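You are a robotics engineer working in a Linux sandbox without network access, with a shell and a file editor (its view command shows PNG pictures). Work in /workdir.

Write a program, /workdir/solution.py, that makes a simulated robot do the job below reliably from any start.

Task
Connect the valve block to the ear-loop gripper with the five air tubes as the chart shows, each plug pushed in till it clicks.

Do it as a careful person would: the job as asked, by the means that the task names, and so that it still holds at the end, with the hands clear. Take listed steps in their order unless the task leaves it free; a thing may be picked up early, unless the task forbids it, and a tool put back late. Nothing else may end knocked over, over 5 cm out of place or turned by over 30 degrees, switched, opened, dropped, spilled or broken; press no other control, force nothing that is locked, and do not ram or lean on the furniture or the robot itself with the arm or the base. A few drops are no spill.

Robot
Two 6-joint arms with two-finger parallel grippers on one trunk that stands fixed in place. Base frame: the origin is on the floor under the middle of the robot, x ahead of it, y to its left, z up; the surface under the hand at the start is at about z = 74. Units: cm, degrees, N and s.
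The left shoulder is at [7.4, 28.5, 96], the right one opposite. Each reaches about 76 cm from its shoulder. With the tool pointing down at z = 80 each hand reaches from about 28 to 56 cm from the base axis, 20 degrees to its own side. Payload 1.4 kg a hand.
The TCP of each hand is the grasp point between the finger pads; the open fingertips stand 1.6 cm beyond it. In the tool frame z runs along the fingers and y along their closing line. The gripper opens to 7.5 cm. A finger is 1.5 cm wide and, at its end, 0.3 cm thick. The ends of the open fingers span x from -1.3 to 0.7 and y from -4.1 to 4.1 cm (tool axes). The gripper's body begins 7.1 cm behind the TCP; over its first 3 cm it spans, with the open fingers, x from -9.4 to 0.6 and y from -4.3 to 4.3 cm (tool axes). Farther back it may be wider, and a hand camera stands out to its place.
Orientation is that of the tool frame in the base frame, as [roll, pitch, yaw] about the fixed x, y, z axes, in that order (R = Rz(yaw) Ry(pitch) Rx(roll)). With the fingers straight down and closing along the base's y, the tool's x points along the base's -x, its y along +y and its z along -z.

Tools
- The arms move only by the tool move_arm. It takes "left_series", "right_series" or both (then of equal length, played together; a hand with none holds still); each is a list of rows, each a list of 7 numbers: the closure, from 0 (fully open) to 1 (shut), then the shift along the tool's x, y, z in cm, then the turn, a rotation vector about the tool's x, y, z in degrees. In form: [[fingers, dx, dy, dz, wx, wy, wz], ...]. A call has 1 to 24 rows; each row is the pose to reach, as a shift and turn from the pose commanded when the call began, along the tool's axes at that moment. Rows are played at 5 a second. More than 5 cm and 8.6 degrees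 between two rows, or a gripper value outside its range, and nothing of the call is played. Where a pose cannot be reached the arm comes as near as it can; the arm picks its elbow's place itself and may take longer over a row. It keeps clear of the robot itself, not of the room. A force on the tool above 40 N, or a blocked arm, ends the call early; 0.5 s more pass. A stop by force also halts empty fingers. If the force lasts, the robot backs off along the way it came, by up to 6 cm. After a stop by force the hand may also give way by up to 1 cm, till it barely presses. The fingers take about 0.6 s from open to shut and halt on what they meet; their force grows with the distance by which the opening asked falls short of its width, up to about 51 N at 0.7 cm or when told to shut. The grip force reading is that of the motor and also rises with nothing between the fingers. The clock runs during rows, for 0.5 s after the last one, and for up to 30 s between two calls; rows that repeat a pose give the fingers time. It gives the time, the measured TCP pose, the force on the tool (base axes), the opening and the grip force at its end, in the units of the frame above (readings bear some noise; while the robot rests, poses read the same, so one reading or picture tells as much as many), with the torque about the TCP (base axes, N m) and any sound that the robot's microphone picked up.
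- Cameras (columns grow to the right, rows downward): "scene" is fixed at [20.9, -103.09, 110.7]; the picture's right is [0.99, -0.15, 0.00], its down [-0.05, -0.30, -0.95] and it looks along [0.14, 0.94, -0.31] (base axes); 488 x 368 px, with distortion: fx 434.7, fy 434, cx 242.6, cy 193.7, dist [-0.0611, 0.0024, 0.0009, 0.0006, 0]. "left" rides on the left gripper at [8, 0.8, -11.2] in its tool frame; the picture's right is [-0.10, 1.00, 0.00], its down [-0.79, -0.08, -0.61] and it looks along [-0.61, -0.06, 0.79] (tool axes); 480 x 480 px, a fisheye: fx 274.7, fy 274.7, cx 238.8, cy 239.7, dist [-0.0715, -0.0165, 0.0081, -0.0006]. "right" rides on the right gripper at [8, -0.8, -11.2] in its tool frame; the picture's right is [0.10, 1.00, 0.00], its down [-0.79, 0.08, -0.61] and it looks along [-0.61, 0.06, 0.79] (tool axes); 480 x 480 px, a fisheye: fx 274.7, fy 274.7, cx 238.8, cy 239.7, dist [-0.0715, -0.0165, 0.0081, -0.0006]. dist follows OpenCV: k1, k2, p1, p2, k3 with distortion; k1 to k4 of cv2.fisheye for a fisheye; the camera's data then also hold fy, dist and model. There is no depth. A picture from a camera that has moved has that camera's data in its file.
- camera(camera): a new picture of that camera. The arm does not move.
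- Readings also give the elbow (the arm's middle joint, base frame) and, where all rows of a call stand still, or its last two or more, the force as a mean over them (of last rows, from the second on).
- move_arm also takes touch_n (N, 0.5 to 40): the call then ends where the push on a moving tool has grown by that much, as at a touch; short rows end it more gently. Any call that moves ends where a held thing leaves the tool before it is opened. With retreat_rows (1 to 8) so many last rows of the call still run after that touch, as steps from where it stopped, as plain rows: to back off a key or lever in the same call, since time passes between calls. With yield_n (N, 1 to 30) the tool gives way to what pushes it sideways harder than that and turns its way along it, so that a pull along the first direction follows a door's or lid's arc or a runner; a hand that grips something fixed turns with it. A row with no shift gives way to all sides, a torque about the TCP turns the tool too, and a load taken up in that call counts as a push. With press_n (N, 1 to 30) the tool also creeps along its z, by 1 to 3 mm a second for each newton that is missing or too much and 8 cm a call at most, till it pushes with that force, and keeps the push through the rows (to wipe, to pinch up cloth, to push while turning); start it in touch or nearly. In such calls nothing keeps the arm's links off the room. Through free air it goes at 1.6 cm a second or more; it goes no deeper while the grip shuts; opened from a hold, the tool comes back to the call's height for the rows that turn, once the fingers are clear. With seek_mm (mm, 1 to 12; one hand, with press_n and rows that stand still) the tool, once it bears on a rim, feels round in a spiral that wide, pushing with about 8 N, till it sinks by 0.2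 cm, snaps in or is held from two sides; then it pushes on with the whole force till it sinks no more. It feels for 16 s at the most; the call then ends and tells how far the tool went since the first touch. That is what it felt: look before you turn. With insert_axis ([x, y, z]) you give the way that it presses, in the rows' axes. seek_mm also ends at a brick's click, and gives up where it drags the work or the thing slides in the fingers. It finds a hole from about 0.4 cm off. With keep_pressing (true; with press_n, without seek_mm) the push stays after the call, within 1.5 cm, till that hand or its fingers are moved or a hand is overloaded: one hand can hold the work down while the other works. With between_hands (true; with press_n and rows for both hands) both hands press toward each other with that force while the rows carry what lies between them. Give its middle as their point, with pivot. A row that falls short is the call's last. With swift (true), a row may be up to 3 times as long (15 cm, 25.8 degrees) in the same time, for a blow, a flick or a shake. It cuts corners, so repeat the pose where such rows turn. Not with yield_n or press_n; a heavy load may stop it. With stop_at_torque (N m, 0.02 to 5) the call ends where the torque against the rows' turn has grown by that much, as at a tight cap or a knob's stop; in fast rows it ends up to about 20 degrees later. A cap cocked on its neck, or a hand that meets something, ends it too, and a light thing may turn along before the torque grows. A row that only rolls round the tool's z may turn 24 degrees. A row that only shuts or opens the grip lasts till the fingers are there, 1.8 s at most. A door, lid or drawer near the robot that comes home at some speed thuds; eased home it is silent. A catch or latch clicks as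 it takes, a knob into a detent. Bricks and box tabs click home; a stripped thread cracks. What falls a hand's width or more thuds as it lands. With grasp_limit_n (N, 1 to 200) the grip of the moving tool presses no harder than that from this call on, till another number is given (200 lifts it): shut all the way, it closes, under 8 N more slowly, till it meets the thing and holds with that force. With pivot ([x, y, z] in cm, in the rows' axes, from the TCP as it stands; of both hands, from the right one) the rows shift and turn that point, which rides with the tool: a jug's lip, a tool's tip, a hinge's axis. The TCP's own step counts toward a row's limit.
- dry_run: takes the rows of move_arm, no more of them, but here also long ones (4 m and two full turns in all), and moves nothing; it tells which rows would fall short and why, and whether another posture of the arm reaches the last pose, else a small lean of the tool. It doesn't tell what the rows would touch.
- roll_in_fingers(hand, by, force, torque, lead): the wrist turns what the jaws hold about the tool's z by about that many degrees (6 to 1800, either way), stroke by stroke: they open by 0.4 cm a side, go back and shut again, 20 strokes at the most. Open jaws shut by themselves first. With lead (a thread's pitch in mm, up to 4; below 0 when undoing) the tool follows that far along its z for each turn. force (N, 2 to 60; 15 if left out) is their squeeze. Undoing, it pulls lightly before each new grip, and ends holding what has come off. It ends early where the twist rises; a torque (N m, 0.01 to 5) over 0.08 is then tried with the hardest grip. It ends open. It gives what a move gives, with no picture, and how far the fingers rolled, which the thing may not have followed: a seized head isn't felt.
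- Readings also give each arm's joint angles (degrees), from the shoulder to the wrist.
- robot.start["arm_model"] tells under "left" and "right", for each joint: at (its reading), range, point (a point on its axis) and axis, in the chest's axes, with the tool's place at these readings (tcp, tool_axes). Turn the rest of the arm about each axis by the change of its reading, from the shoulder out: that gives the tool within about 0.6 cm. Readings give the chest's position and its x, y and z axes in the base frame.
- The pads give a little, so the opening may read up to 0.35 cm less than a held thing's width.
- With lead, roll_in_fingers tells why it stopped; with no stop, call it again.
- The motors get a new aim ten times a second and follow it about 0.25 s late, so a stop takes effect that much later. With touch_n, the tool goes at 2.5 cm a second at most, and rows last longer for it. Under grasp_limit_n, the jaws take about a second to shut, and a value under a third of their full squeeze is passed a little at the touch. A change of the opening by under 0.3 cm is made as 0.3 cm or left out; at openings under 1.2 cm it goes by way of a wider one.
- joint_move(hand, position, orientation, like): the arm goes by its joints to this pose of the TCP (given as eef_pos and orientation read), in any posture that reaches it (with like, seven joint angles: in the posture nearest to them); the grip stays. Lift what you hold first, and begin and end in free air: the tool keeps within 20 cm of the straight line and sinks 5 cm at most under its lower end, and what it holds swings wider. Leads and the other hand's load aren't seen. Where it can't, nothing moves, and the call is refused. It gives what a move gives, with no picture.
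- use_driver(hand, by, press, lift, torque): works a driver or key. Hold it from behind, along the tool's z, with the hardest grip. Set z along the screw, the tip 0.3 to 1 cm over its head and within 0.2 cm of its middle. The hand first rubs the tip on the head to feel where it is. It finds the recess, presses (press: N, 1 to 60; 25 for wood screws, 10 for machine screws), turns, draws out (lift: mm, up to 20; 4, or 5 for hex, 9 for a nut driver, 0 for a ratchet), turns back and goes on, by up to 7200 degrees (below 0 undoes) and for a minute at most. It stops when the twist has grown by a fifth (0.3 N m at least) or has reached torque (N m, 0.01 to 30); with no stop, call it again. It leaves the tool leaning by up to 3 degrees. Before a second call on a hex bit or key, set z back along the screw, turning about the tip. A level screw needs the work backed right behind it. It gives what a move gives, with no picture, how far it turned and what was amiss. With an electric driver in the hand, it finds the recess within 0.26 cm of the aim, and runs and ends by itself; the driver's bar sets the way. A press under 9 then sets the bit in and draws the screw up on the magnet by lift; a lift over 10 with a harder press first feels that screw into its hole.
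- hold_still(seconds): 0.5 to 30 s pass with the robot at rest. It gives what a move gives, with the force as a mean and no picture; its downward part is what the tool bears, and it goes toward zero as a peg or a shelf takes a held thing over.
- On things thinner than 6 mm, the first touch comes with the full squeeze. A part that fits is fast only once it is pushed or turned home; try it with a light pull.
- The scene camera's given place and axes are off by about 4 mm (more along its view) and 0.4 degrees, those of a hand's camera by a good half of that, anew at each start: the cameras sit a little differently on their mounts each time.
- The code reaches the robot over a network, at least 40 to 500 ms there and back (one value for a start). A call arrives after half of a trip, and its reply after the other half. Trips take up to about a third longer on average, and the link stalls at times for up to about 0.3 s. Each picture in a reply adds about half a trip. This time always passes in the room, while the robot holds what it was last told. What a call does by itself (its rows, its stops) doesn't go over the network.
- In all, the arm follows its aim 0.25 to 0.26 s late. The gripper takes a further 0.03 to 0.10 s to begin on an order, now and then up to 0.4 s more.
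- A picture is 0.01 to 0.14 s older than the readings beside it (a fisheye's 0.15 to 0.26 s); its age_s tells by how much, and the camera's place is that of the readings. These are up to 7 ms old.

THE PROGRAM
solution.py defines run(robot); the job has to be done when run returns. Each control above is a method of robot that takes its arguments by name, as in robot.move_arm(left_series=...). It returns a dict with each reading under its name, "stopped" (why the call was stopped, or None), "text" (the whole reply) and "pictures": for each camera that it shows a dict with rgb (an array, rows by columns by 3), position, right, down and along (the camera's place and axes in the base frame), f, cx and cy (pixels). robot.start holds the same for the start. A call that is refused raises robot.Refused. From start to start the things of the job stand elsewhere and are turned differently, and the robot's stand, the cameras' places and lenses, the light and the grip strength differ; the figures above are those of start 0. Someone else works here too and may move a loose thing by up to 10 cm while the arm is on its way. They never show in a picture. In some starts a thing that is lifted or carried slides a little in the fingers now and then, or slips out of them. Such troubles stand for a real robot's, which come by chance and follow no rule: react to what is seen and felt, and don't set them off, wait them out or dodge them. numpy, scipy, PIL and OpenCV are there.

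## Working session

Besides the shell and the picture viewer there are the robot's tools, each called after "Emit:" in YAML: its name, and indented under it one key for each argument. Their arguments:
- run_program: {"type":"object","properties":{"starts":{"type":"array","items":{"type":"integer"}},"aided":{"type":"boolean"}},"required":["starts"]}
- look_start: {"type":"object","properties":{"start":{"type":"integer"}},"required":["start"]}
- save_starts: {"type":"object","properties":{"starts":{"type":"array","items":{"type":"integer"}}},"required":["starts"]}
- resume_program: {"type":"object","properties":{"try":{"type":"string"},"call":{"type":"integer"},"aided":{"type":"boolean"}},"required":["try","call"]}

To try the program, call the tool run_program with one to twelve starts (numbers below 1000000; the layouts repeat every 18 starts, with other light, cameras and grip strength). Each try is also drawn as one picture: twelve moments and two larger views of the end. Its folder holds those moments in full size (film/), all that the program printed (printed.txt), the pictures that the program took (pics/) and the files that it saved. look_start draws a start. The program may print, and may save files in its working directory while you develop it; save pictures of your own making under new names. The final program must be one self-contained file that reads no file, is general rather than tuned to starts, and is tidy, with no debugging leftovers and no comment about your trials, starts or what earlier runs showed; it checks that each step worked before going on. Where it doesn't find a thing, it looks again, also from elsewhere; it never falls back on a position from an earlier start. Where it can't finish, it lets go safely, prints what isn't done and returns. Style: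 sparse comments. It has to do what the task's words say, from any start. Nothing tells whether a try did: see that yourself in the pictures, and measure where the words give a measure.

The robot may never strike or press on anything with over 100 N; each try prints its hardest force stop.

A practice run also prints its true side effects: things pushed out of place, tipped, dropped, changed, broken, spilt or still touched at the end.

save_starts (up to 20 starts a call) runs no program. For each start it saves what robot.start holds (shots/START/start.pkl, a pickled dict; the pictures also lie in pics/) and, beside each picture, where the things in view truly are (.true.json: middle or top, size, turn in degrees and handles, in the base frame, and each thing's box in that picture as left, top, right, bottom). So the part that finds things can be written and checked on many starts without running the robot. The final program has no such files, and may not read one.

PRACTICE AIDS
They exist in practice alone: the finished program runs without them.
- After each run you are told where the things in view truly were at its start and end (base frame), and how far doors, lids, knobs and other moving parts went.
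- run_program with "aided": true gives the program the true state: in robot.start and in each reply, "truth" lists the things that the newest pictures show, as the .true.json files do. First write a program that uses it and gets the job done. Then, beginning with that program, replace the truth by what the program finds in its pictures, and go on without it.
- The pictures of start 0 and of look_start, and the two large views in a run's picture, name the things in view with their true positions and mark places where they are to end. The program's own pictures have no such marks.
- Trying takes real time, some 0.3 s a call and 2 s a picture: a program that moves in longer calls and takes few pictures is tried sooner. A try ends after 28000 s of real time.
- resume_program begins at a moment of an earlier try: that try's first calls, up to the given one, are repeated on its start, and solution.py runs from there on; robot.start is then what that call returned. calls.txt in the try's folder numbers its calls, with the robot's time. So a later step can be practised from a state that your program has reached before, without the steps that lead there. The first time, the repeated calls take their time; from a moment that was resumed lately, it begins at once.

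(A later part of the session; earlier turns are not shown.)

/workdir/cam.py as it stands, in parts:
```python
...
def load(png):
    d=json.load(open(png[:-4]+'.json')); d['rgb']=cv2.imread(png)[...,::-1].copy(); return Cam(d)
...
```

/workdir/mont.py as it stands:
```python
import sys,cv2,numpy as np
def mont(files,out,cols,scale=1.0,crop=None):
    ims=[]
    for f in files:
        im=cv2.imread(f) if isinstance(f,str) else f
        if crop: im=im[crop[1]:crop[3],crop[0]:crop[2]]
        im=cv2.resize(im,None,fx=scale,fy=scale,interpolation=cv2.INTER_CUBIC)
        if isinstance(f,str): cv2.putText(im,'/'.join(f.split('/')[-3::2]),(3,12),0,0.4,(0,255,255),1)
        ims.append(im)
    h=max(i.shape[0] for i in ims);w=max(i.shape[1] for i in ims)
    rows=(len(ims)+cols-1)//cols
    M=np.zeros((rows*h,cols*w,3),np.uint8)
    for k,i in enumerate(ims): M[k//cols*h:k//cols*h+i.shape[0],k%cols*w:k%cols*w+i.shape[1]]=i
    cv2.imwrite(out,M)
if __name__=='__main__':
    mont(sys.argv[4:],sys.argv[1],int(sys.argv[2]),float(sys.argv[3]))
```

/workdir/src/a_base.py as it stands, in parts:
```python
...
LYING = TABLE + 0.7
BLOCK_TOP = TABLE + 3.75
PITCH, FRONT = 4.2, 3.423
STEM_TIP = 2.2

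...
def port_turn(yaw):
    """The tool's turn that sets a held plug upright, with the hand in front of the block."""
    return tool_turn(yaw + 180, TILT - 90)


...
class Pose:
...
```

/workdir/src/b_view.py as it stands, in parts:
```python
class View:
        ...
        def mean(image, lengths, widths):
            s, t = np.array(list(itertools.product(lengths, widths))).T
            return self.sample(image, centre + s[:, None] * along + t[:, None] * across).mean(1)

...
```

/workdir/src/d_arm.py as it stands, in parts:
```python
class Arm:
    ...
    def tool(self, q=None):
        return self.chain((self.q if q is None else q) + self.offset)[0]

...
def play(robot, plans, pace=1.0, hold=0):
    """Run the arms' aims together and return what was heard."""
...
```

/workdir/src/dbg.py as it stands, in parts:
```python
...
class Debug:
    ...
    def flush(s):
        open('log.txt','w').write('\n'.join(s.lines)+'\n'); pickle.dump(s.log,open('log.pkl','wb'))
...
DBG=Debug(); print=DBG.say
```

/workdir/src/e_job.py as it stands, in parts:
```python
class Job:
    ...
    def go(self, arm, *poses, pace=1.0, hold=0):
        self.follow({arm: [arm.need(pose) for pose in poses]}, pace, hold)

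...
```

```bash
cd /workdir && cat > t6.py <<'E'
import pickle,sys,numpy as np
np.set_printoptions(precision=2,suppress=True,linewidth=200,formatter={'float':lambda v:f'{v:5.2f}'})
L=pickle.load(open(f'runs/{sys.argv[1]}/log.pkl','rb')); a,b=int(sys.argv[2]),int(sys.argv[3]); last=None
for e in L:
    if e[0]=='lag' and e[2]=='left':
        if a<=e[1]<=b: print(e[1],'want',e[3]-last,'err',e[4]-e[3],'lag',e[5]-e[4])
        last=e[4]
    if e[0]=='pic' and e[2]=='left':
        if a<=e[1]<=b and np.abs(e[3]-last).max()>0: print(e[1],' did',e[3]-last)
        last=e[3]
print(last)
E
python3 t6.py 007_start1 12 63; python3 t6.py 007_start0 22 60
```

```text
13 want [25.72 28.70 13.90 -27.94 32.28 -78.29] err [ 0.08  0.44  0.55 -0.33 -0.31  0.05] lag [ 0.11  0.24  0.16  0.03  0.50 -0.41]
15 want [-4.57  3.47  5.00 -11.95  1.32 -5.26] err [ 0.41  0.25 -0.52  0.62 -0.13  0.19] lag [-0.52  0.17  0.90 -0.72  0.51 -0.58]
18  did [-0.34  2.38 -0.63 -3.46  0.13 -0.20]
20 want [ 4.07 -7.09 -3.38 14.43 -0.91  4.82] err [ 0.20  0.02 -0.38  0.08 -0.10  0.24] lag [-0.05 -0.47 -0.84  0.57 -0.17  0.15]
22 want [13.97 -11.93  0.41 -43.14  8.50 101.64] err [-0.20  0.45  0.26  0.25  0.02  0.07] lag [ 0.23 -0.92  0.44 -0.73  0.43  0.17]
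24 want [-1.75  7.69 -0.42 -8.90 -1.47 -1.45] err [-0.46 -0.52 -0.03 -0.32  0.04 -0.43] lag [ 0.10  0.84 -0.96 -0.30 -0.25 -0.07]
26 want [ 0.16  2.70  0.62 -2.76 -0.18  0.20] err [ 0.12 -0.26  0.53  0.21  0.18  0.21] lag [ 0.03  0.89  0.02 -0.65 -0.41 -0.01]
29  did [ 0.24  0.92  0.61 -3.17  1.04 -0.07]
30 want [-0.03 -0.69 -0.81  3.24 -1.04  0.08] err [ 0.00  0.16 -0.20  0.33  0.48  0.05] lag [-0.01 -0.89 -0.78  0.27 -0.72  0.02]
32 want [-0.05 -0.30  0.08 -0.20 -0.59 -0.05] err [-0.05 -0.38  0.62 -0.49 -0.40 -0.30] lag [-0.04 -0.45 -0.31 -0.07 -0.13  0.06]
35  did [ 0.18  1.44 -0.28 -2.50  1.41  0.08]
36 want [-0.53 -0.71 -0.67  2.90 -1.17 -0.10] err [ 0.33  0.48 -0.89  0.55  0.52  0.22] lag [-0.41 -1.09  0.04 -0.15 -0.80 -0.28]
38 want [-0.43 -0.68  0.92 -0.75 -0.50 -0.15] err [ 0.21  0.10 -0.23  0.31  0.08  0.17] lag [-0.49 -1.00  0.44 -0.58 -0.68 -0.24]
40 want [-0.23  0.05  0.13 -0.12 -0.15 -0.23] err [-0.03  0.32 -0.10 -0.00 -0.23  0.15] lag [-0.38  0.47  0.45 -0.45 -0.42 -0.21]
43  did [ 0.12  0.86  0.32 -3.43  1.04 -0.32]
44 want [ 0.63 -1.74  0.88  3.37 -0.33  0.72] err [ 0.14  0.24  0.08 -0.71  0.01 -0.03] lag [-0.07 -1.20  0.27  0.78 -0.52  0.10]
47  did [-0.07  0.38  0.94 -1.86  0.24 -0.11]
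48 want [-0.94  0.27 -2.54  2.68 -0.95 -0.67] err [ 0.37 -0.24  0.85  0.21 -0.22  0.62] lag [-0.76  0.84 -1.29  0.29 -0.30 -0.69]
50 want [-0.47  0.25 -0.97 -0.15  0.38 -0.63] err [ 0.38 -0.16  0.66  0.43 -0.45  0.23] lag [-0.99  0.76 -1.60 -0.88  0.89 -0.29]
52 want [-0.45  0.16 -0.57 -0.64  0.42 -0.26] err [-0.27 -0.01 -0.67  0.78 -0.18  0.27] lag [-0.34  0.61 -0.64 -1.24  0.62 -0.47]
55  did [ 0.24  1.00  0.99 -3.86  0.79 -0.50]
56 want [ 1.45 -2.15  1.73  3.05  0.13  1.38] err [-0.04  0.10  0.24 -0.55  0.59 -0.04] lag [ 0.03 -1.20  0.06  0.58 -0.05  0.14]
58 want [ 0.11 -0.20 -0.36  0.66 -0.59  0.05] err [-0.13 -0.15 -0.40  0.11 -0.19 -0.04] lag [ 0.14 -1.01 -0.50  0.24 -0.20  0.16]
60 want [ 0.07  0.21  0.34 -0.13  0.06  0.01] err [ 0.06 -0.02 -0.29 -0.25  0.12  0.05] lag [-0.05  0.61  0.50 -0.20  0.07 -0.09]
63  did [-0.04  1.08  0.44 -2.35  0.60 -0.09]
[14.50 13.06 87.11 80.81 88.77 11.81]
22 want [ 1.95 -20.46 23.25 -61.60 10.38 91.50] err [ 0.37  0.11  0.01  0.70  0.37  0.37] lag [-0.12 -0.73  0.28 -0.56  0.09  0.17]
24 want [-2.05  7.04 -0.76 -7.80 -1.54 -1.40] err [ 0.39  0.73  0.04  0.15  0.00  0.68] lag [-0.32  0.57 -0.55 -0.43 -0.47 -0.78]
26 want [-0.61  1.06  0.70 -2.60 -0.14 -0.76] err [ 0.44 -0.13  0.26  0.00  0.02  0.23] lag [-0.61  0.99  0.03 -0.37 -0.49 -0.74]
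28 want [-0.44  0.10 -0.15  0.06 -0.01 -0.21] err [-0.08 -0.13  0.27 -0.12 -0.06 -0.57] lag [-0.35  1.07 -0.80  0.50 -0.05 -0.07]
31  did [ 0.15  0.79 -0.02 -0.82  0.32  0.28]
32 want [-0.10 -0.56 -0.24  0.92 -0.37  0.36] err [-0.17  0.36 -0.09  0.02 -0.51  0.08] lag [-0.22 -1.05 -0.44  0.35  0.04  0.24]
35  did [ 0.18  0.40  0.12 -0.52  0.16 -0.14]
36 want [-0.21 -0.45 -0.76  0.71  0.24 -0.24] err [ 0.16  0.19 -0.22  0.86  0.11  0.15] lag [-0.44 -1.10 -0.26 -0.50  0.13 -0.45]
38 want [-0.22 -0.36  0.26 -0.89 -0.06 -0.21] err [ 0.11 -0.08 -0.09  0.22 -0.10  0.12] lag [-0.39 -0.94  0.30 -0.59 -0.06 -0.42]
41  did [-0.06  1.01  0.23 -2.43  0.26 -0.20]
42 want [ 0.56 -1.50  1.28  1.80  0.17  0.62] err [-0.13  0.29  0.07 -0.85  0.03 -0.09] lag [ 0.15 -1.27  0.19  0.88  0.15  0.36]
44 want [ 0.32 -0.49 -0.14  1.03 -0.12  0.09] err [-0.06 -0.03  0.10 -0.04 -0.11 -0.02] lag [ 0.16 -1.12 -0.45  0.57  0.01  0.34]
47  did [-0.05  1.41 -0.11 -1.50  0.48  0.00]
48 want [-0.70 -0.11 -1.94  1.90 -0.86 -0.65] err [ 0.02 -0.17  0.38  0.65 -0.16 -0.00] lag [-0.30 -0.97 -0.73 -0.09  0.13 -0.30]
50 want [-0.32 -0.05 -0.43 -0.59  0.22 -0.16] err [-0.29 -0.09  0.35 -0.33 -0.31 -0.24] lag [-0.00 -0.95 -0.93 -0.17  0.47 -0.07]
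52 want [ 0.37  0.09 -0.26  0.23  0.41  0.30] err [-0.15  0.08  0.22 -0.23 -0.21  0.09] lag [ 0.28  0.85 -0.80  0.40  0.37  0.24]
55  did [ 0.08  0.56  0.70 -2.77  0.24 -0.38]
56 want [ 1.27 -1.84  1.65  2.38  0.43  1.20] err [-0.02  0.27 -0.44 -0.39  0.25 -0.17] lag [ 0.25 -1.30  0.66  0.56  0.04  0.44]
58 want [ 0.10 -0.49  0.25  0.70 -0.24  0.32] err [ 0.02 -0.01  0.01  0.29  0.07  0.17] lag [ 0.22 -1.18  0.47  0.11 -0.01  0.20]
[14.29 12.68 87.58 79.35 86.18 14.80]
```

```bash
cd /workdir && sed -i 's/^BLOCK_TOP = TABLE + 3.75/BLOCK_TOP = TABLE + 4.0/; s/^STEM_TIP = 2.2/STEM_TIP, STEM = 2.4, 1.4/' src/a_base.py && cat > exp1.py <<'E'
def run(robot):
    job=Job(robot); arm=job.arms[0]; rng=np.random.default_rng(1)
    np.set_printoptions(formatter={'float':lambda v:f'{v:5.2f}'})
    try:
        job.go(arm,Pose(np.array([42,0,88.]),port_turn(0)))
        base=arm.q.copy(); print('base',base)
        for j in (1,3,4,0):
            play(robot,{arm:[arm.q]}); q0=arm.q.copy(); out=[]; oth=0
            for d in list(np.arange(0.3,2.2,0.2))+list(np.arange(0.5,-1.4,-0.2)):
                a=q0.copy(); a[j]+=d; play(robot,{arm:[a]}); out.append(f'{d:.1f}:{arm.q[j]-q0[j]:.2f}'); oth=np.maximum(oth,np.abs(np.delete(arm.q-q0,j)))
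            print('J',j,' '.join(out),'others',oth)
        for name,amps,rep in (('dither fast',[1.6,1.45,1.3,1.15,1.0,0.8],1),('dither slow',[1.6,1.35,1.1,0.9],2)):
            E=[]
            for k in range(8):
                t=base+rng.uniform(-1,1,6)
                A=[t+(-1)**i*a*np.array([.45,1.,.85,.6,.45,.45]) for i,a in enumerate(amps) for _ in range(rep)]+[t]
                play(robot,{arm:A}); E.append(np.r_[arm.q-t,arm.tool().p-arm.tool(t).p])
            print(name,'mean',np.mean(E,0),'sd',np.std(E,0))
        for name,size,pace,n in (('from 3deg slow',3,1,6),('from 3deg fast',3,1,1),('from 2deg vslow',2,1,12)):
            E=[]
            for k in range(8):
                t=base+rng.uniform(-1,1,6); way=np.array([1,1,1,-1,1,1.])*size
                A=[t-way]*2+[t-way*(1-i/n)+np.sign(way)*arm.FRICTION for i in range(1,n+1)]
                play(robot,{arm:A}); E.append(np.r_[arm.q-t,arm.tool().p-arm.tool(t).p])
            print(name,'mean',np.mean(E,0),'sd',np.std(E,0))
    finally: DBG.flush()
E
python3 build.py exp1.py
```

```text
55156 6434
```

Emit:
run_program:
  starts: [0,1]

```text
start 0: the program ran to its end; ended at 174 s after 125 calls; force stops 0; side effects: none; picture: runs/008_start0/film.png
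truly, at the start (base frame, cm): blue air tube middle [29.8, -10.8, 74.3]; blue plug middle [31.1, 17.9, 74.7], turned -3.0 degrees; blue plug middle [28.6, -39.6, 74.7], turned -4.0 degrees; red air tube middle [37.6, -7.2, 74.3]; red plug middle [40.7, 21.5, 74.7], turned -6.0 degrees; red plug middle [34.6, -35.8, 74.7], turned -6.0 degrees; yellow air tube middle [26.9, -24.8, 74.3]; yellow plug middle [24.7, 4.0, 74.7], turned 5.0 degrees; yellow plug middle [29.2, -53.5, 74.7], turned 4.0 degrees; green air tube middle [40.7, -19.3, 74.3]; green plug middle [42.1, 9.4, 74.7], turned -7.0 degrees; green plug middle [41.0, -48.1, 74.7], turned 1.0 degrees; black air tube middle [39.1, -25.6, 74.3]; black plug middle [39.7, 3.2, 74.7], turned -4.0 degrees; black plug middle [39.3, -54.4, 74.7], turned 0.0 degrees
truly, at the end (base frame, cm): blue air tube middle [29.8, -10.8, 74.3]; blue plug middle [31.1, 17.9, 74.7], turned -3.0 degrees; blue plug middle [28.6, -39.6, 74.7], turned -4.0 degrees; red air tube middle [37.6, -7.2, 74.3]; red plug middle [40.7, 21.5, 74.7], turned -6.0 degrees; red plug middle [34.6, -35.8, 74.7], turned -6.0 degrees; yellow air tube middle [26.9, -24.8, 74.3]; yellow plug middle [24.7, 4.0, 74.7], turned 5.0 degrees; yellow plug middle [29.2, -53.5, 74.7], turned 4.0 degrees; green air tube middle [40.7, -19.3, 74.3]; green plug middle [42.1, 9.4, 74.7], turned -7.0 degrees; green plug middle [41.0, -48.1, 74.7], turned 1.0 degrees; black air tube middle [39.1, -25.6, 74.3]; black plug middle [39.7, 3.2, 74.7], turned -4.0 degrees; black plug middle [39.3, -54.4, 74.7], turned 0.0 degrees; tube chart middle [74.5, -16.9, 87.3], turned -89.0 degrees

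start 1: the program ran to its end; ended at 163 s after 125 calls; force stops 0; side effects: none; picture: runs/008_start1/film.png
truly, at the start (base frame, cm): blue air tube middle [24.0, -15.1, 74.3]; blue plug middle [23.8, 13.7, 74.7], turned 0.0 degrees; blue plug middle [24.2, -43.9, 74.7], turned 0.0 degrees; red air tube middle [31.8, -13.1, 74.4]; red plug middle [32.1, 15.6, 74.7], turned 0.0 degrees; red plug middle [28.7, -41.6, 74.7], turned -17.0 degrees; yellow air tube middle [26.8, -4.8, 74.3]; yellow plug middle [24.1, 23.9, 74.7], turned 5.0 degrees; yellow plug middle [29.5, -33.5, 74.7], turned 5.0 degrees; green air tube middle [36.8, -5.7, 74.3]; green plug middle [39.4, 23.0, 74.7], turned -5.0 degrees; green plug middle [34.2, -34.4, 74.7], turned -5.0 degrees; black air tube middle [30.2, -20.3, 74.3]; black plug middle [28.9, 8.3, 74.7], turned 5.0 degrees; black plug middle [33.2, -48.8, 74.7], turned 4.0 degrees; tube chart middle [67.8, -6.3, 87.3], turned -94.0 degrees
truly, at the end (base frame, cm): blue air tube middle [24.0, -15.1, 74.3]; blue plug middle [23.8, 13.7, 74.7], turned 0.0 degrees; blue plug middle [24.2, -43.9, 74.7], turned 0.0 degrees; red air tube middle [31.8, -13.1, 74.4]; red plug middle [32.1, 15.6, 74.7], turned 0.0 degrees; red plug middle [28.7, -41.6, 74.7], turned -17.0 degrees; yellow air tube middle [26.8, -4.8, 74.3]; yellow plug middle [24.1, 23.9, 74.7], turned 5.0 degrees; yellow plug middle [29.5, -33.5, 74.7], turned 5.0 degrees; green air tube middle [36.8, -5.7, 74.3]; green plug middle [39.4, 23.0, 74.7], turned -5.0 degrees; green plug middle [34.2, -34.4, 74.7], turned -5.0 degrees; black air tube middle [30.2, -20.3, 74.3]; black plug middle [28.9, 8.3, 74.7], turned 5.0 degrees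; black plug middle [33.2, -48.8, 74.7], turned 4.0 degrees; tube chart middle [67.8, -6.3, 87.3], turned -94.0 degrees
```

```bash
cd /workdir && cat runs/008_start0/log.txt runs/008_start1/log.txt | cut -c1-330
```

```text
[1]    miss left [-0.44  0.17 -0.67] [ 0.01  0.76 -0.32  0.26  0.31 -0.26]
[1] base [50.58 24.14 113.43  0.63 129.04 34.46]
[22] J 1 0.3:0.04 0.5:-0.02 0.7:0.04 0.9:0.35 1.1:0.39 1.3:0.67 1.5:0.99 1.7:1.01 1.9:1.17 2.1:1.43 0.5:1.31 0.3:0.99 0.1:0.98 -0.1:0.63 -0.3:0.40 -0.5:0.22 -0.7:0.23 -0.9:-0.01 -1.1:-0.31 -1.3:-0.40 others [ 0.14  0.15  0.49  0.12  0.14]
[43] J 3 0.3:0.03 0.5:0.79 0.7:0.90 0.9:0.85 1.1:0.59 1.3:1.55 1.5:1.59 1.7:1.68 1.9:1.57 2.1:2.23 0.5:0.59 0.3:0.58 0.1:0.14 -0.1:0.12 -0.3:-0.05 -0.5:-0.14 -0.7:-0.38 -0.9:-0.33 -1.1:-0.71 -1.3:-0.98 others [ 0.12  0.11  0.21  0.09  0.14]
[64] J 4 0.3:-0.04 0.5:0.13 0.7:0.17 0.9:0.80 1.1:0.75 1.3:0.85 1.5:1.13 1.7:1.12 1.9:1.45 2.1:1.37 0.5:0.68 0.3:0.78 0.1:0.50 -0.1:0.50 -0.3:-0.22 -0.5:-0.22 -0.7:-0.22 -0.9:-0.87 -1.1:-0.78 -1.3:-0.78 others [ 0.13  0.13  0.19  0.46  0.18]
[85] J 0 0.3:0.06 0.5:0.30 0.7:0.45 0.9:0.72 1.1:0.97 1.3:1.04 1.5:1.40 1.7:1.66 1.9:2.01 2.1:1.98 0.5:0.68 0.3:0.36 0.1:0.19 -0.1:0.18 -0.3:-0.13 -0.5:-0.34 -0.7:-0.49 -0.9:-0.77 -1.1:-0.94 -1.3:-1.12 others [ 0.07  0.17  0.42  0.18  0.31]
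[93] dither fast mean [ 0.03 -0.01 -0.05  0.01 -0.08 -0.09 -0.01 -0.05  0.03] sd [ 0.17  0.35  0.49  0.23  0.17  0.21  0.15  0.18  0.13]
[101] dither slow mean [ 0.07  0.19 -0.06 -0.22 -0.20 -0.13 -0.01 -0.14 -0.08] sd [ 0.10  0.42  0.39  0.51  0.10  0.12  0.10  0.10  0.24]
[109] from 3deg slow mean [ 0.13  0.26  0.68 -0.33 -0.21  0.14 -0.30  0.11 -0.54] sd [ 0.08  0.16  0.23  0.25  0.17  0.12  0.04  0.07  0.06]
[117] from 3deg fast mean [ 0.13  0.22  0.82 -0.40 -0.11  0.04 -0.32  0.18 -0.56] sd [ 0.23  0.38  0.63  0.52  0.19  0.26  0.15  0.20  0.13]
[125] from 2deg vslow mean [ 0.19  0.29  0.68 -0.15 -0.04  0.12 -0.35  0.16 -0.58] sd [ 0.13  0.13  0.19  0.15  0.17  0.17  0.09  0.09  0.14]
[1] base [50.13 24.18 113.11  0.78 128.70 34.13]
[22] J 1 0.3:0.00 0.5:0.01 0.7:0.07 0.9:0.21 1.1:0.27 1.3:0.70 1.5:0.80 1.7:0.97 1.9:0.97 2.1:1.55 0.5:1.34 0.3:1.14 0.1:0.60 -0.1:0.39 -0.3:0.11 -0.5:0.11 -0.7:-0.22 -0.9:-0.39 -1.1:-0.42 -1.3:-0.58 others [ 0.14  0.26  0.35  0.14  0.10]
[43] J 3 0.3:-0.09 0.5:0.49 0.7:0.64 0.9:0.62 1.1:1.14 1.3:1.19 1.5:1.19 1.7:1.46 1.9:1.44 2.1:2.05 0.5:1.15 0.3:0.31 0.1:0.39 -0.1:-0.10 -0.3:0.00 -0.5:-0.55 -0.7:-0.59 -0.9:-0.61 -1.1:-0.63 -1.3:-0.97 others [ 0.12  0.07  0.20  0.16  0.11]
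[64] J 4 0.3:-0.02 0.5:0.02 0.7:0.60 0.9:0.60 1.1:1.10 1.3:1.07 1.5:1.01 1.7:1.39 1.9:1.39 2.1:1.80 0.5:0.80 0.3:0.86 0.1:0.18 -0.1:0.14 -0.3:0.14 -0.5:-0.45 -0.7:-0.32 -0.9:-0.38 -1.1:-1.05 -1.3:-1.10 others [ 0.13  0.09  0.44  0.45  0.23]
[85] J 0 0.3:0.16 0.5:0.36 0.7:0.61 0.9:0.74 1.1:0.91 1.3:1.11 1.5:1.45 1.7:1.60 1.9:1.72 2.1:1.87 0.5:0.61 0.3:0.41 0.1:0.07 -0.1:-0.08 -0.3:-0.24 -0.5:-0.31 -0.7:-0.57 -0.9:-0.77 -1.1:-0.97 -1.3:-1.22 others [ 0.10  0.11  0.43  0.16  0.13]
[93] dither fast mean [-0.08  0.02  0.18 -0.18 -0.11 -0.08 -0.01  0.07 -0.09] sd [ 0.17  0.29  0.49  0.28  0.12  0.16  0.18  0.20  0.17]
[101] dither slow mean [-0.17  0.08 -0.30 -0.11 -0.26 -0.21  0.17 -0.08  0.10] sd [ 0.24  0.42  0.34  0.17  0.17  0.19  0.16  0.21  0.25]
[109] from 3deg slow mean [ 0.13  0.31  0.60 -0.26 -0.15  0.16 -0.28  0.11 -0.54] sd [ 0.16  0.20  0.22  0.29  0.20  0.17  0.08  0.07  0.10]
[117] from 3deg fast mean [ 0.08  0.34  0.65 -0.37 -0.18  0.11 -0.26  0.13 -0.58] sd [ 0.11  0.26  0.30  0.29  0.12  0.18  0.12  0.12  0.10]
[125] from 2deg vslow mean [ 0.04  0.32  0.40 -0.09 -0.27  0.22 -0.22  0.08 -0.48] sd [ 0.11  0.11  0.12  0.21  0.11  0.16  0.08  0.04  0.06]
```

```bash
cd /workdir && sed -n '42,200p' runs/007_start0/log.txt | sed 's/np.float64//g; s/np.int64//g' | cut -c1-170 | grep -v "^\[9\|^\[10[0-5]\|^\[13\|^\[14[0-5]"; grep -h "lay\|==" runs/007_start2/log.txt; cd runs/007_start0/pics; python3 ../../../mont.py ../../../v/a.png 4 1 021_left.png 033_left.png 07[3-8]_left.png 15[01]_right.png 14[79]_right.png; ls | tail -30 | grep png | tr '\n' ' '
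```

```text
[61]    tip [-0.34 -0.32  0.16] held [0.08 1.75] marks ((18), 18) tilt [-0.9  -1.2   0.25] true [49.2, -9.0, 80.1] 30.0 1
[61] Trying again: the green plug does not find its port
[62]    lay [36.  16.  74.7] 90
[69] survey blue:(29 -39 266),(31 19 86) red:(35 -36 264),(41 22 86) yellow:(25 5 94),(29 -53 274) green:(41 -42 274),(37 15 94) black:(39 4 84),(39 -54 270)
[69] == black right at [ 39.12 -54.45] 270.0 t=69.0 real=137
[71]    see [([39.18, -54.58], 270, 1.0, [3.26, -0.49])] true [39.3, -54.4, 74.7] 0.0 90
[71]    foreign 0
[73]    see [([39.13, -54.53], 268, 1.0, [-0.19, -0.19])] true [39.3, -54.4, 74.7] 0.0 90
[74]    down [ 0.34 -0.29 -0.07] [-0.55 -0.91  0.08]
[75]    see [([39.16, -54.29], 270, 1.0, [-0.53, 0.33])] true [39.3, -54.4, 74.7] 0.0 90
[76]    width 1.47 [ 0.49 -0.29 -0.04]
[78]    held ((-0.4750000000000001), (2.85))
[78] Trying again: the black plug sits badly in the fingers
[79]    lay [ 34.5 -48.5  74.7] -90
[86] survey blue:(29 -39 264),(31 19 84) red:(35 -36 264),(41 22 86) yellow:(25 5 92),(29 -53 274) green:(41 -42 266),(37 15 94) black:(35 -49 258),(41 8 72)
[86] == green left at [36.68 15.46] 94.0 t=88.9 real=171
[88]    see [([36.45, 15.5], 94, 1.0, [3.15, -0.14])] true [36.6, 14.9, 74.7] 6.0 90
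[88]    foreign 0
[107]    tip [-0.1   0.   -0.08] held [0.27 2.  ] marks ((18), 18) tilt [ 0.43  0.45 -0.02] true [49.6, -8.7, 79.9] 28.0 2
[109]    tip [-0.09  0.01 -0.41] held [0.27 1.95] marks ((18), 18) tilt [ 0.15 -0.13 -0.3 ] true [49.6, -8.7, 79.5] 28.0 2
[110]    !! None ['heard: snap']
[110]    push 15 heard: snap [-0.6  -0.08 -0.78]
[112]    tip [-0.11  0.   -1.21] held [0.27 1.7 ] marks ((17), 17) tilt [-0.37  0.14  0.01] true [49.6, -8.7, 78.7] 28.0 2
[117] survey blue:(29 -39 264),(31 18 84) red:(35 -36 264),(41 22 86) yellow:(25 5 94),(29 -53 274) green:(41 -45 284) black:(34 -49 256),(41 8 72)
[117] == green right at [ 41.42 -45.19] 284.0 t=123.6 real=235
[119]    see [([41.77, -45.14], 284, 1.0, [2.89, -0.55])] true [41.7, -45.3, 74.8] 14.0 90
[119]    foreign 0
[121]    see [([41.61, -45.37], 284, 1.0, [0.2, 0.12])] true [41.7, -45.3, 74.8] 14.0 90
[122]    down [ 0.14  0.02 -0.49] [-0.06 -0.44 -0.16]
[123]    see [([41.54, -45.31], 284, 1.0, [-0.09, 0.2])] true [41.7, -45.3, 74.8] 14.0 90
[124]    width 1.46 [ 0.14 -0.01 -0.47]
[126]    held ((-0.02499999999999991), (2.1))
[128]    tip [-1.95  0.16  6.74] held [-0.02  1.7 ] marks ((18), 18) tilt [0.54 0.51 0.08] true [47.4, -39.7, 86.8] -142.0 2
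[146]    tip [ 0.13 -0.    0.33] held [-0.02  1.5 ] marks ((16), 16) tilt [ 0.12  0.34 -0.07] true [49.4, -39.9, 80.4] -142.0 2
[148]    tip [ 0.32  0.   -0.39] held [-0.02  1.35] marks ((15), 15) tilt [ 0.01 -0.09 -0.08] true [49.6, -39.9, 79.6] -142.0 1
[149]    !! None ['heard: snap']
[149]    push 15 heard: snap [-0.68  0.09 -0.74]
[151] Trying again: the green plug slipped out
[152]    !! None ['heard: pop']
[152]    lay [ 24.  -35.   74.7] -90
[159] survey blue:(29 -39 266),(31 19 86) red:(35 -36 264),(40 22 86) yellow:(24 5 92),(29 -53 274) green:(23 -35 288) black:(35 -49 256),(40 8 72)
[159] Stopped: limit
[159] SUM seated 1 t=172.4 real=350
[12] == red left at [43.66 30.16] 86.0 t=10.4 real=14
[56]    lay [37.5 31.  74.7] 90
[63] == green left at [45.95 20.91] 88.0 t=69.5 real=125
[109]    lay [45.  29.5 74.7] 90
[116] == green left at [45.25 28.99] 96.0 t=129.5 real=227
[166]    lay [49.5 35.5 74.7] 90
[173] == green left at [49.92 34.87] 102.0 t=193.6 real=352
[223]    lay [55.5 37.  74.7] 90
147_right.png 150_right.png 152_right.png 154_right.png 156_right.png 158_right.png 161_right.png 163_right.png 165_right.png 167_right.png 169_right.png 171_right.png 175_right.png 183_left.png 184_right.png [ WARN:0@0.023] global loadsave.cpp:275 findDecoder imread_('07[3-8]_left.png'): can't open/read file: check file path/integrity
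Traceback (most recent call last):
  File "/workdir/runs/007_start0/pics/../../../mont.py", line 16, in <module>
    mont(sys.argv[4:],sys.argv[1],int(sys.argv[2]),float(sys.argv[3]))
    ~~~~^^^^^^^^^^^^^^^^^^^^^^^^^^^^^^^^^^^^^^^^^^^^^^^^^^^^^^^^^^^^^^
  File "/workdir/runs/007_start0/pics/../../../mont.py", line 7, in mont
    im=cv2.resize(im,None,fx=scale,fy=scale,interpolation=cv2.INTER_CUBIC)
cv2.error: OpenCV(4.12.0) /io/opencv/modules/imgproc/src/resize.cpp:4208: error: (-215:Assertion failed) !ssize.empty() in function 'resize'
```

View /workdir/v/a.png

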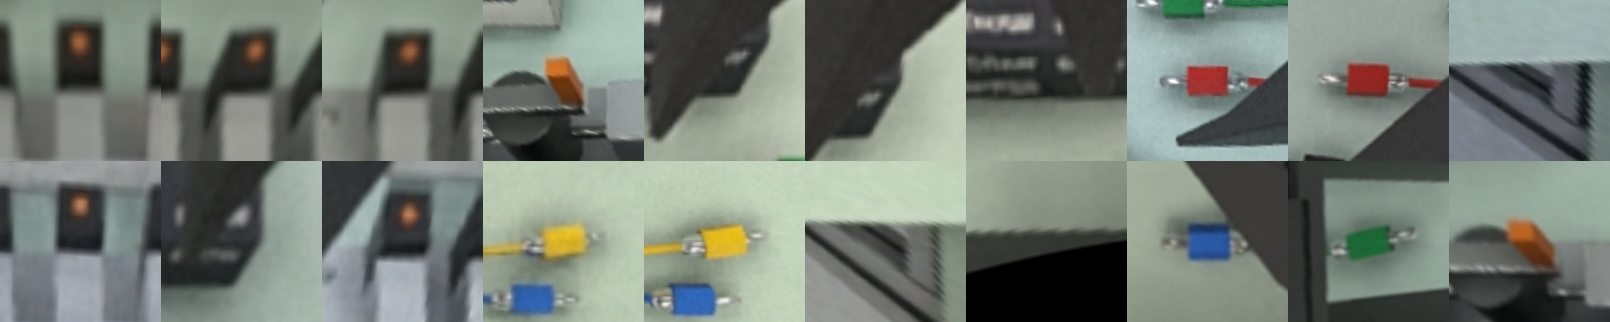

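```bash
cd /workdir && cat > pv.py <<'E'
# usage: pv.py cols scale [crop=x0,y0,x1,y1] run:call,call ...
import sys,pickle,glob,cv2,numpy as np,os
from mont import mont
def files(run):
    L=[e for e in pickle.load(open(f'/workdir/runs/{run}/log.pkl','rb')) if e[0]=='pic']
    F=[f for f in sorted(glob.glob(f'/workdir/runs/{run}/pics/*.png'),key=lambda f:int(os.path.basename(f).split('_')[0])) if not os.path.basename(f).startswith('000')]
    return list(zip(L,F[-len(L):] if len(F)>len(L) and 'res' in sys.argv else F))
if __name__=='__main__':
    cols,scale=int(sys.argv[1]),float(sys.argv[2]); crop=None; ims=[]
    for a in sys.argv[3:]:
        if a.startswith('crop='): crop=[int(v) for v in a[5:].split(',')]; continue
        if a=='res': continue
        run,calls=a.split(':'); P=files(run)
        for c in calls.split(','):
            e,f=min(P,key=lambda p:abs(p[0][1]-int(c))); im=cv2.imread(f)
            if crop: im=im[crop[1]:crop[3],crop[0]:crop[2]]
            im=cv2.resize(im,None,fx=scale,fy=scale,interpolation=cv2.INTER_CUBIC); cv2.putText(im,f'{run[4:]}:{e[1]}',(3,12),0,0.45,(0,255,255),1); ims.append(im)
    mont(ims,'/workdir/v/a.png',cols)
E
python3 pv.py 4 1 007_start0:21,33,75,78,112,116,128,151; head -20 runs/007_start0/calls.txt | cut -c1-100
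```

```text
1 1.6 s move_arm
2 1.8 s camera
3 2.5 s camera
4 4.5 s move_arm
5 4.7 s camera
6 5.0 s camera
7 7.0 s move_arm
8 7.1 s camera
9 7.4 s camera
10 9.6 s move_arm
11 9.8 s camera
12 10.2 s camera
13 14.1 s move_arm
14 14.2 s camera
15 15.7 s move_arm
16 15.8 s camera
17 17.1 s move_arm
18 17.2 s camera
19 19.0 s move_arm
20 20.5 s move_arm
```

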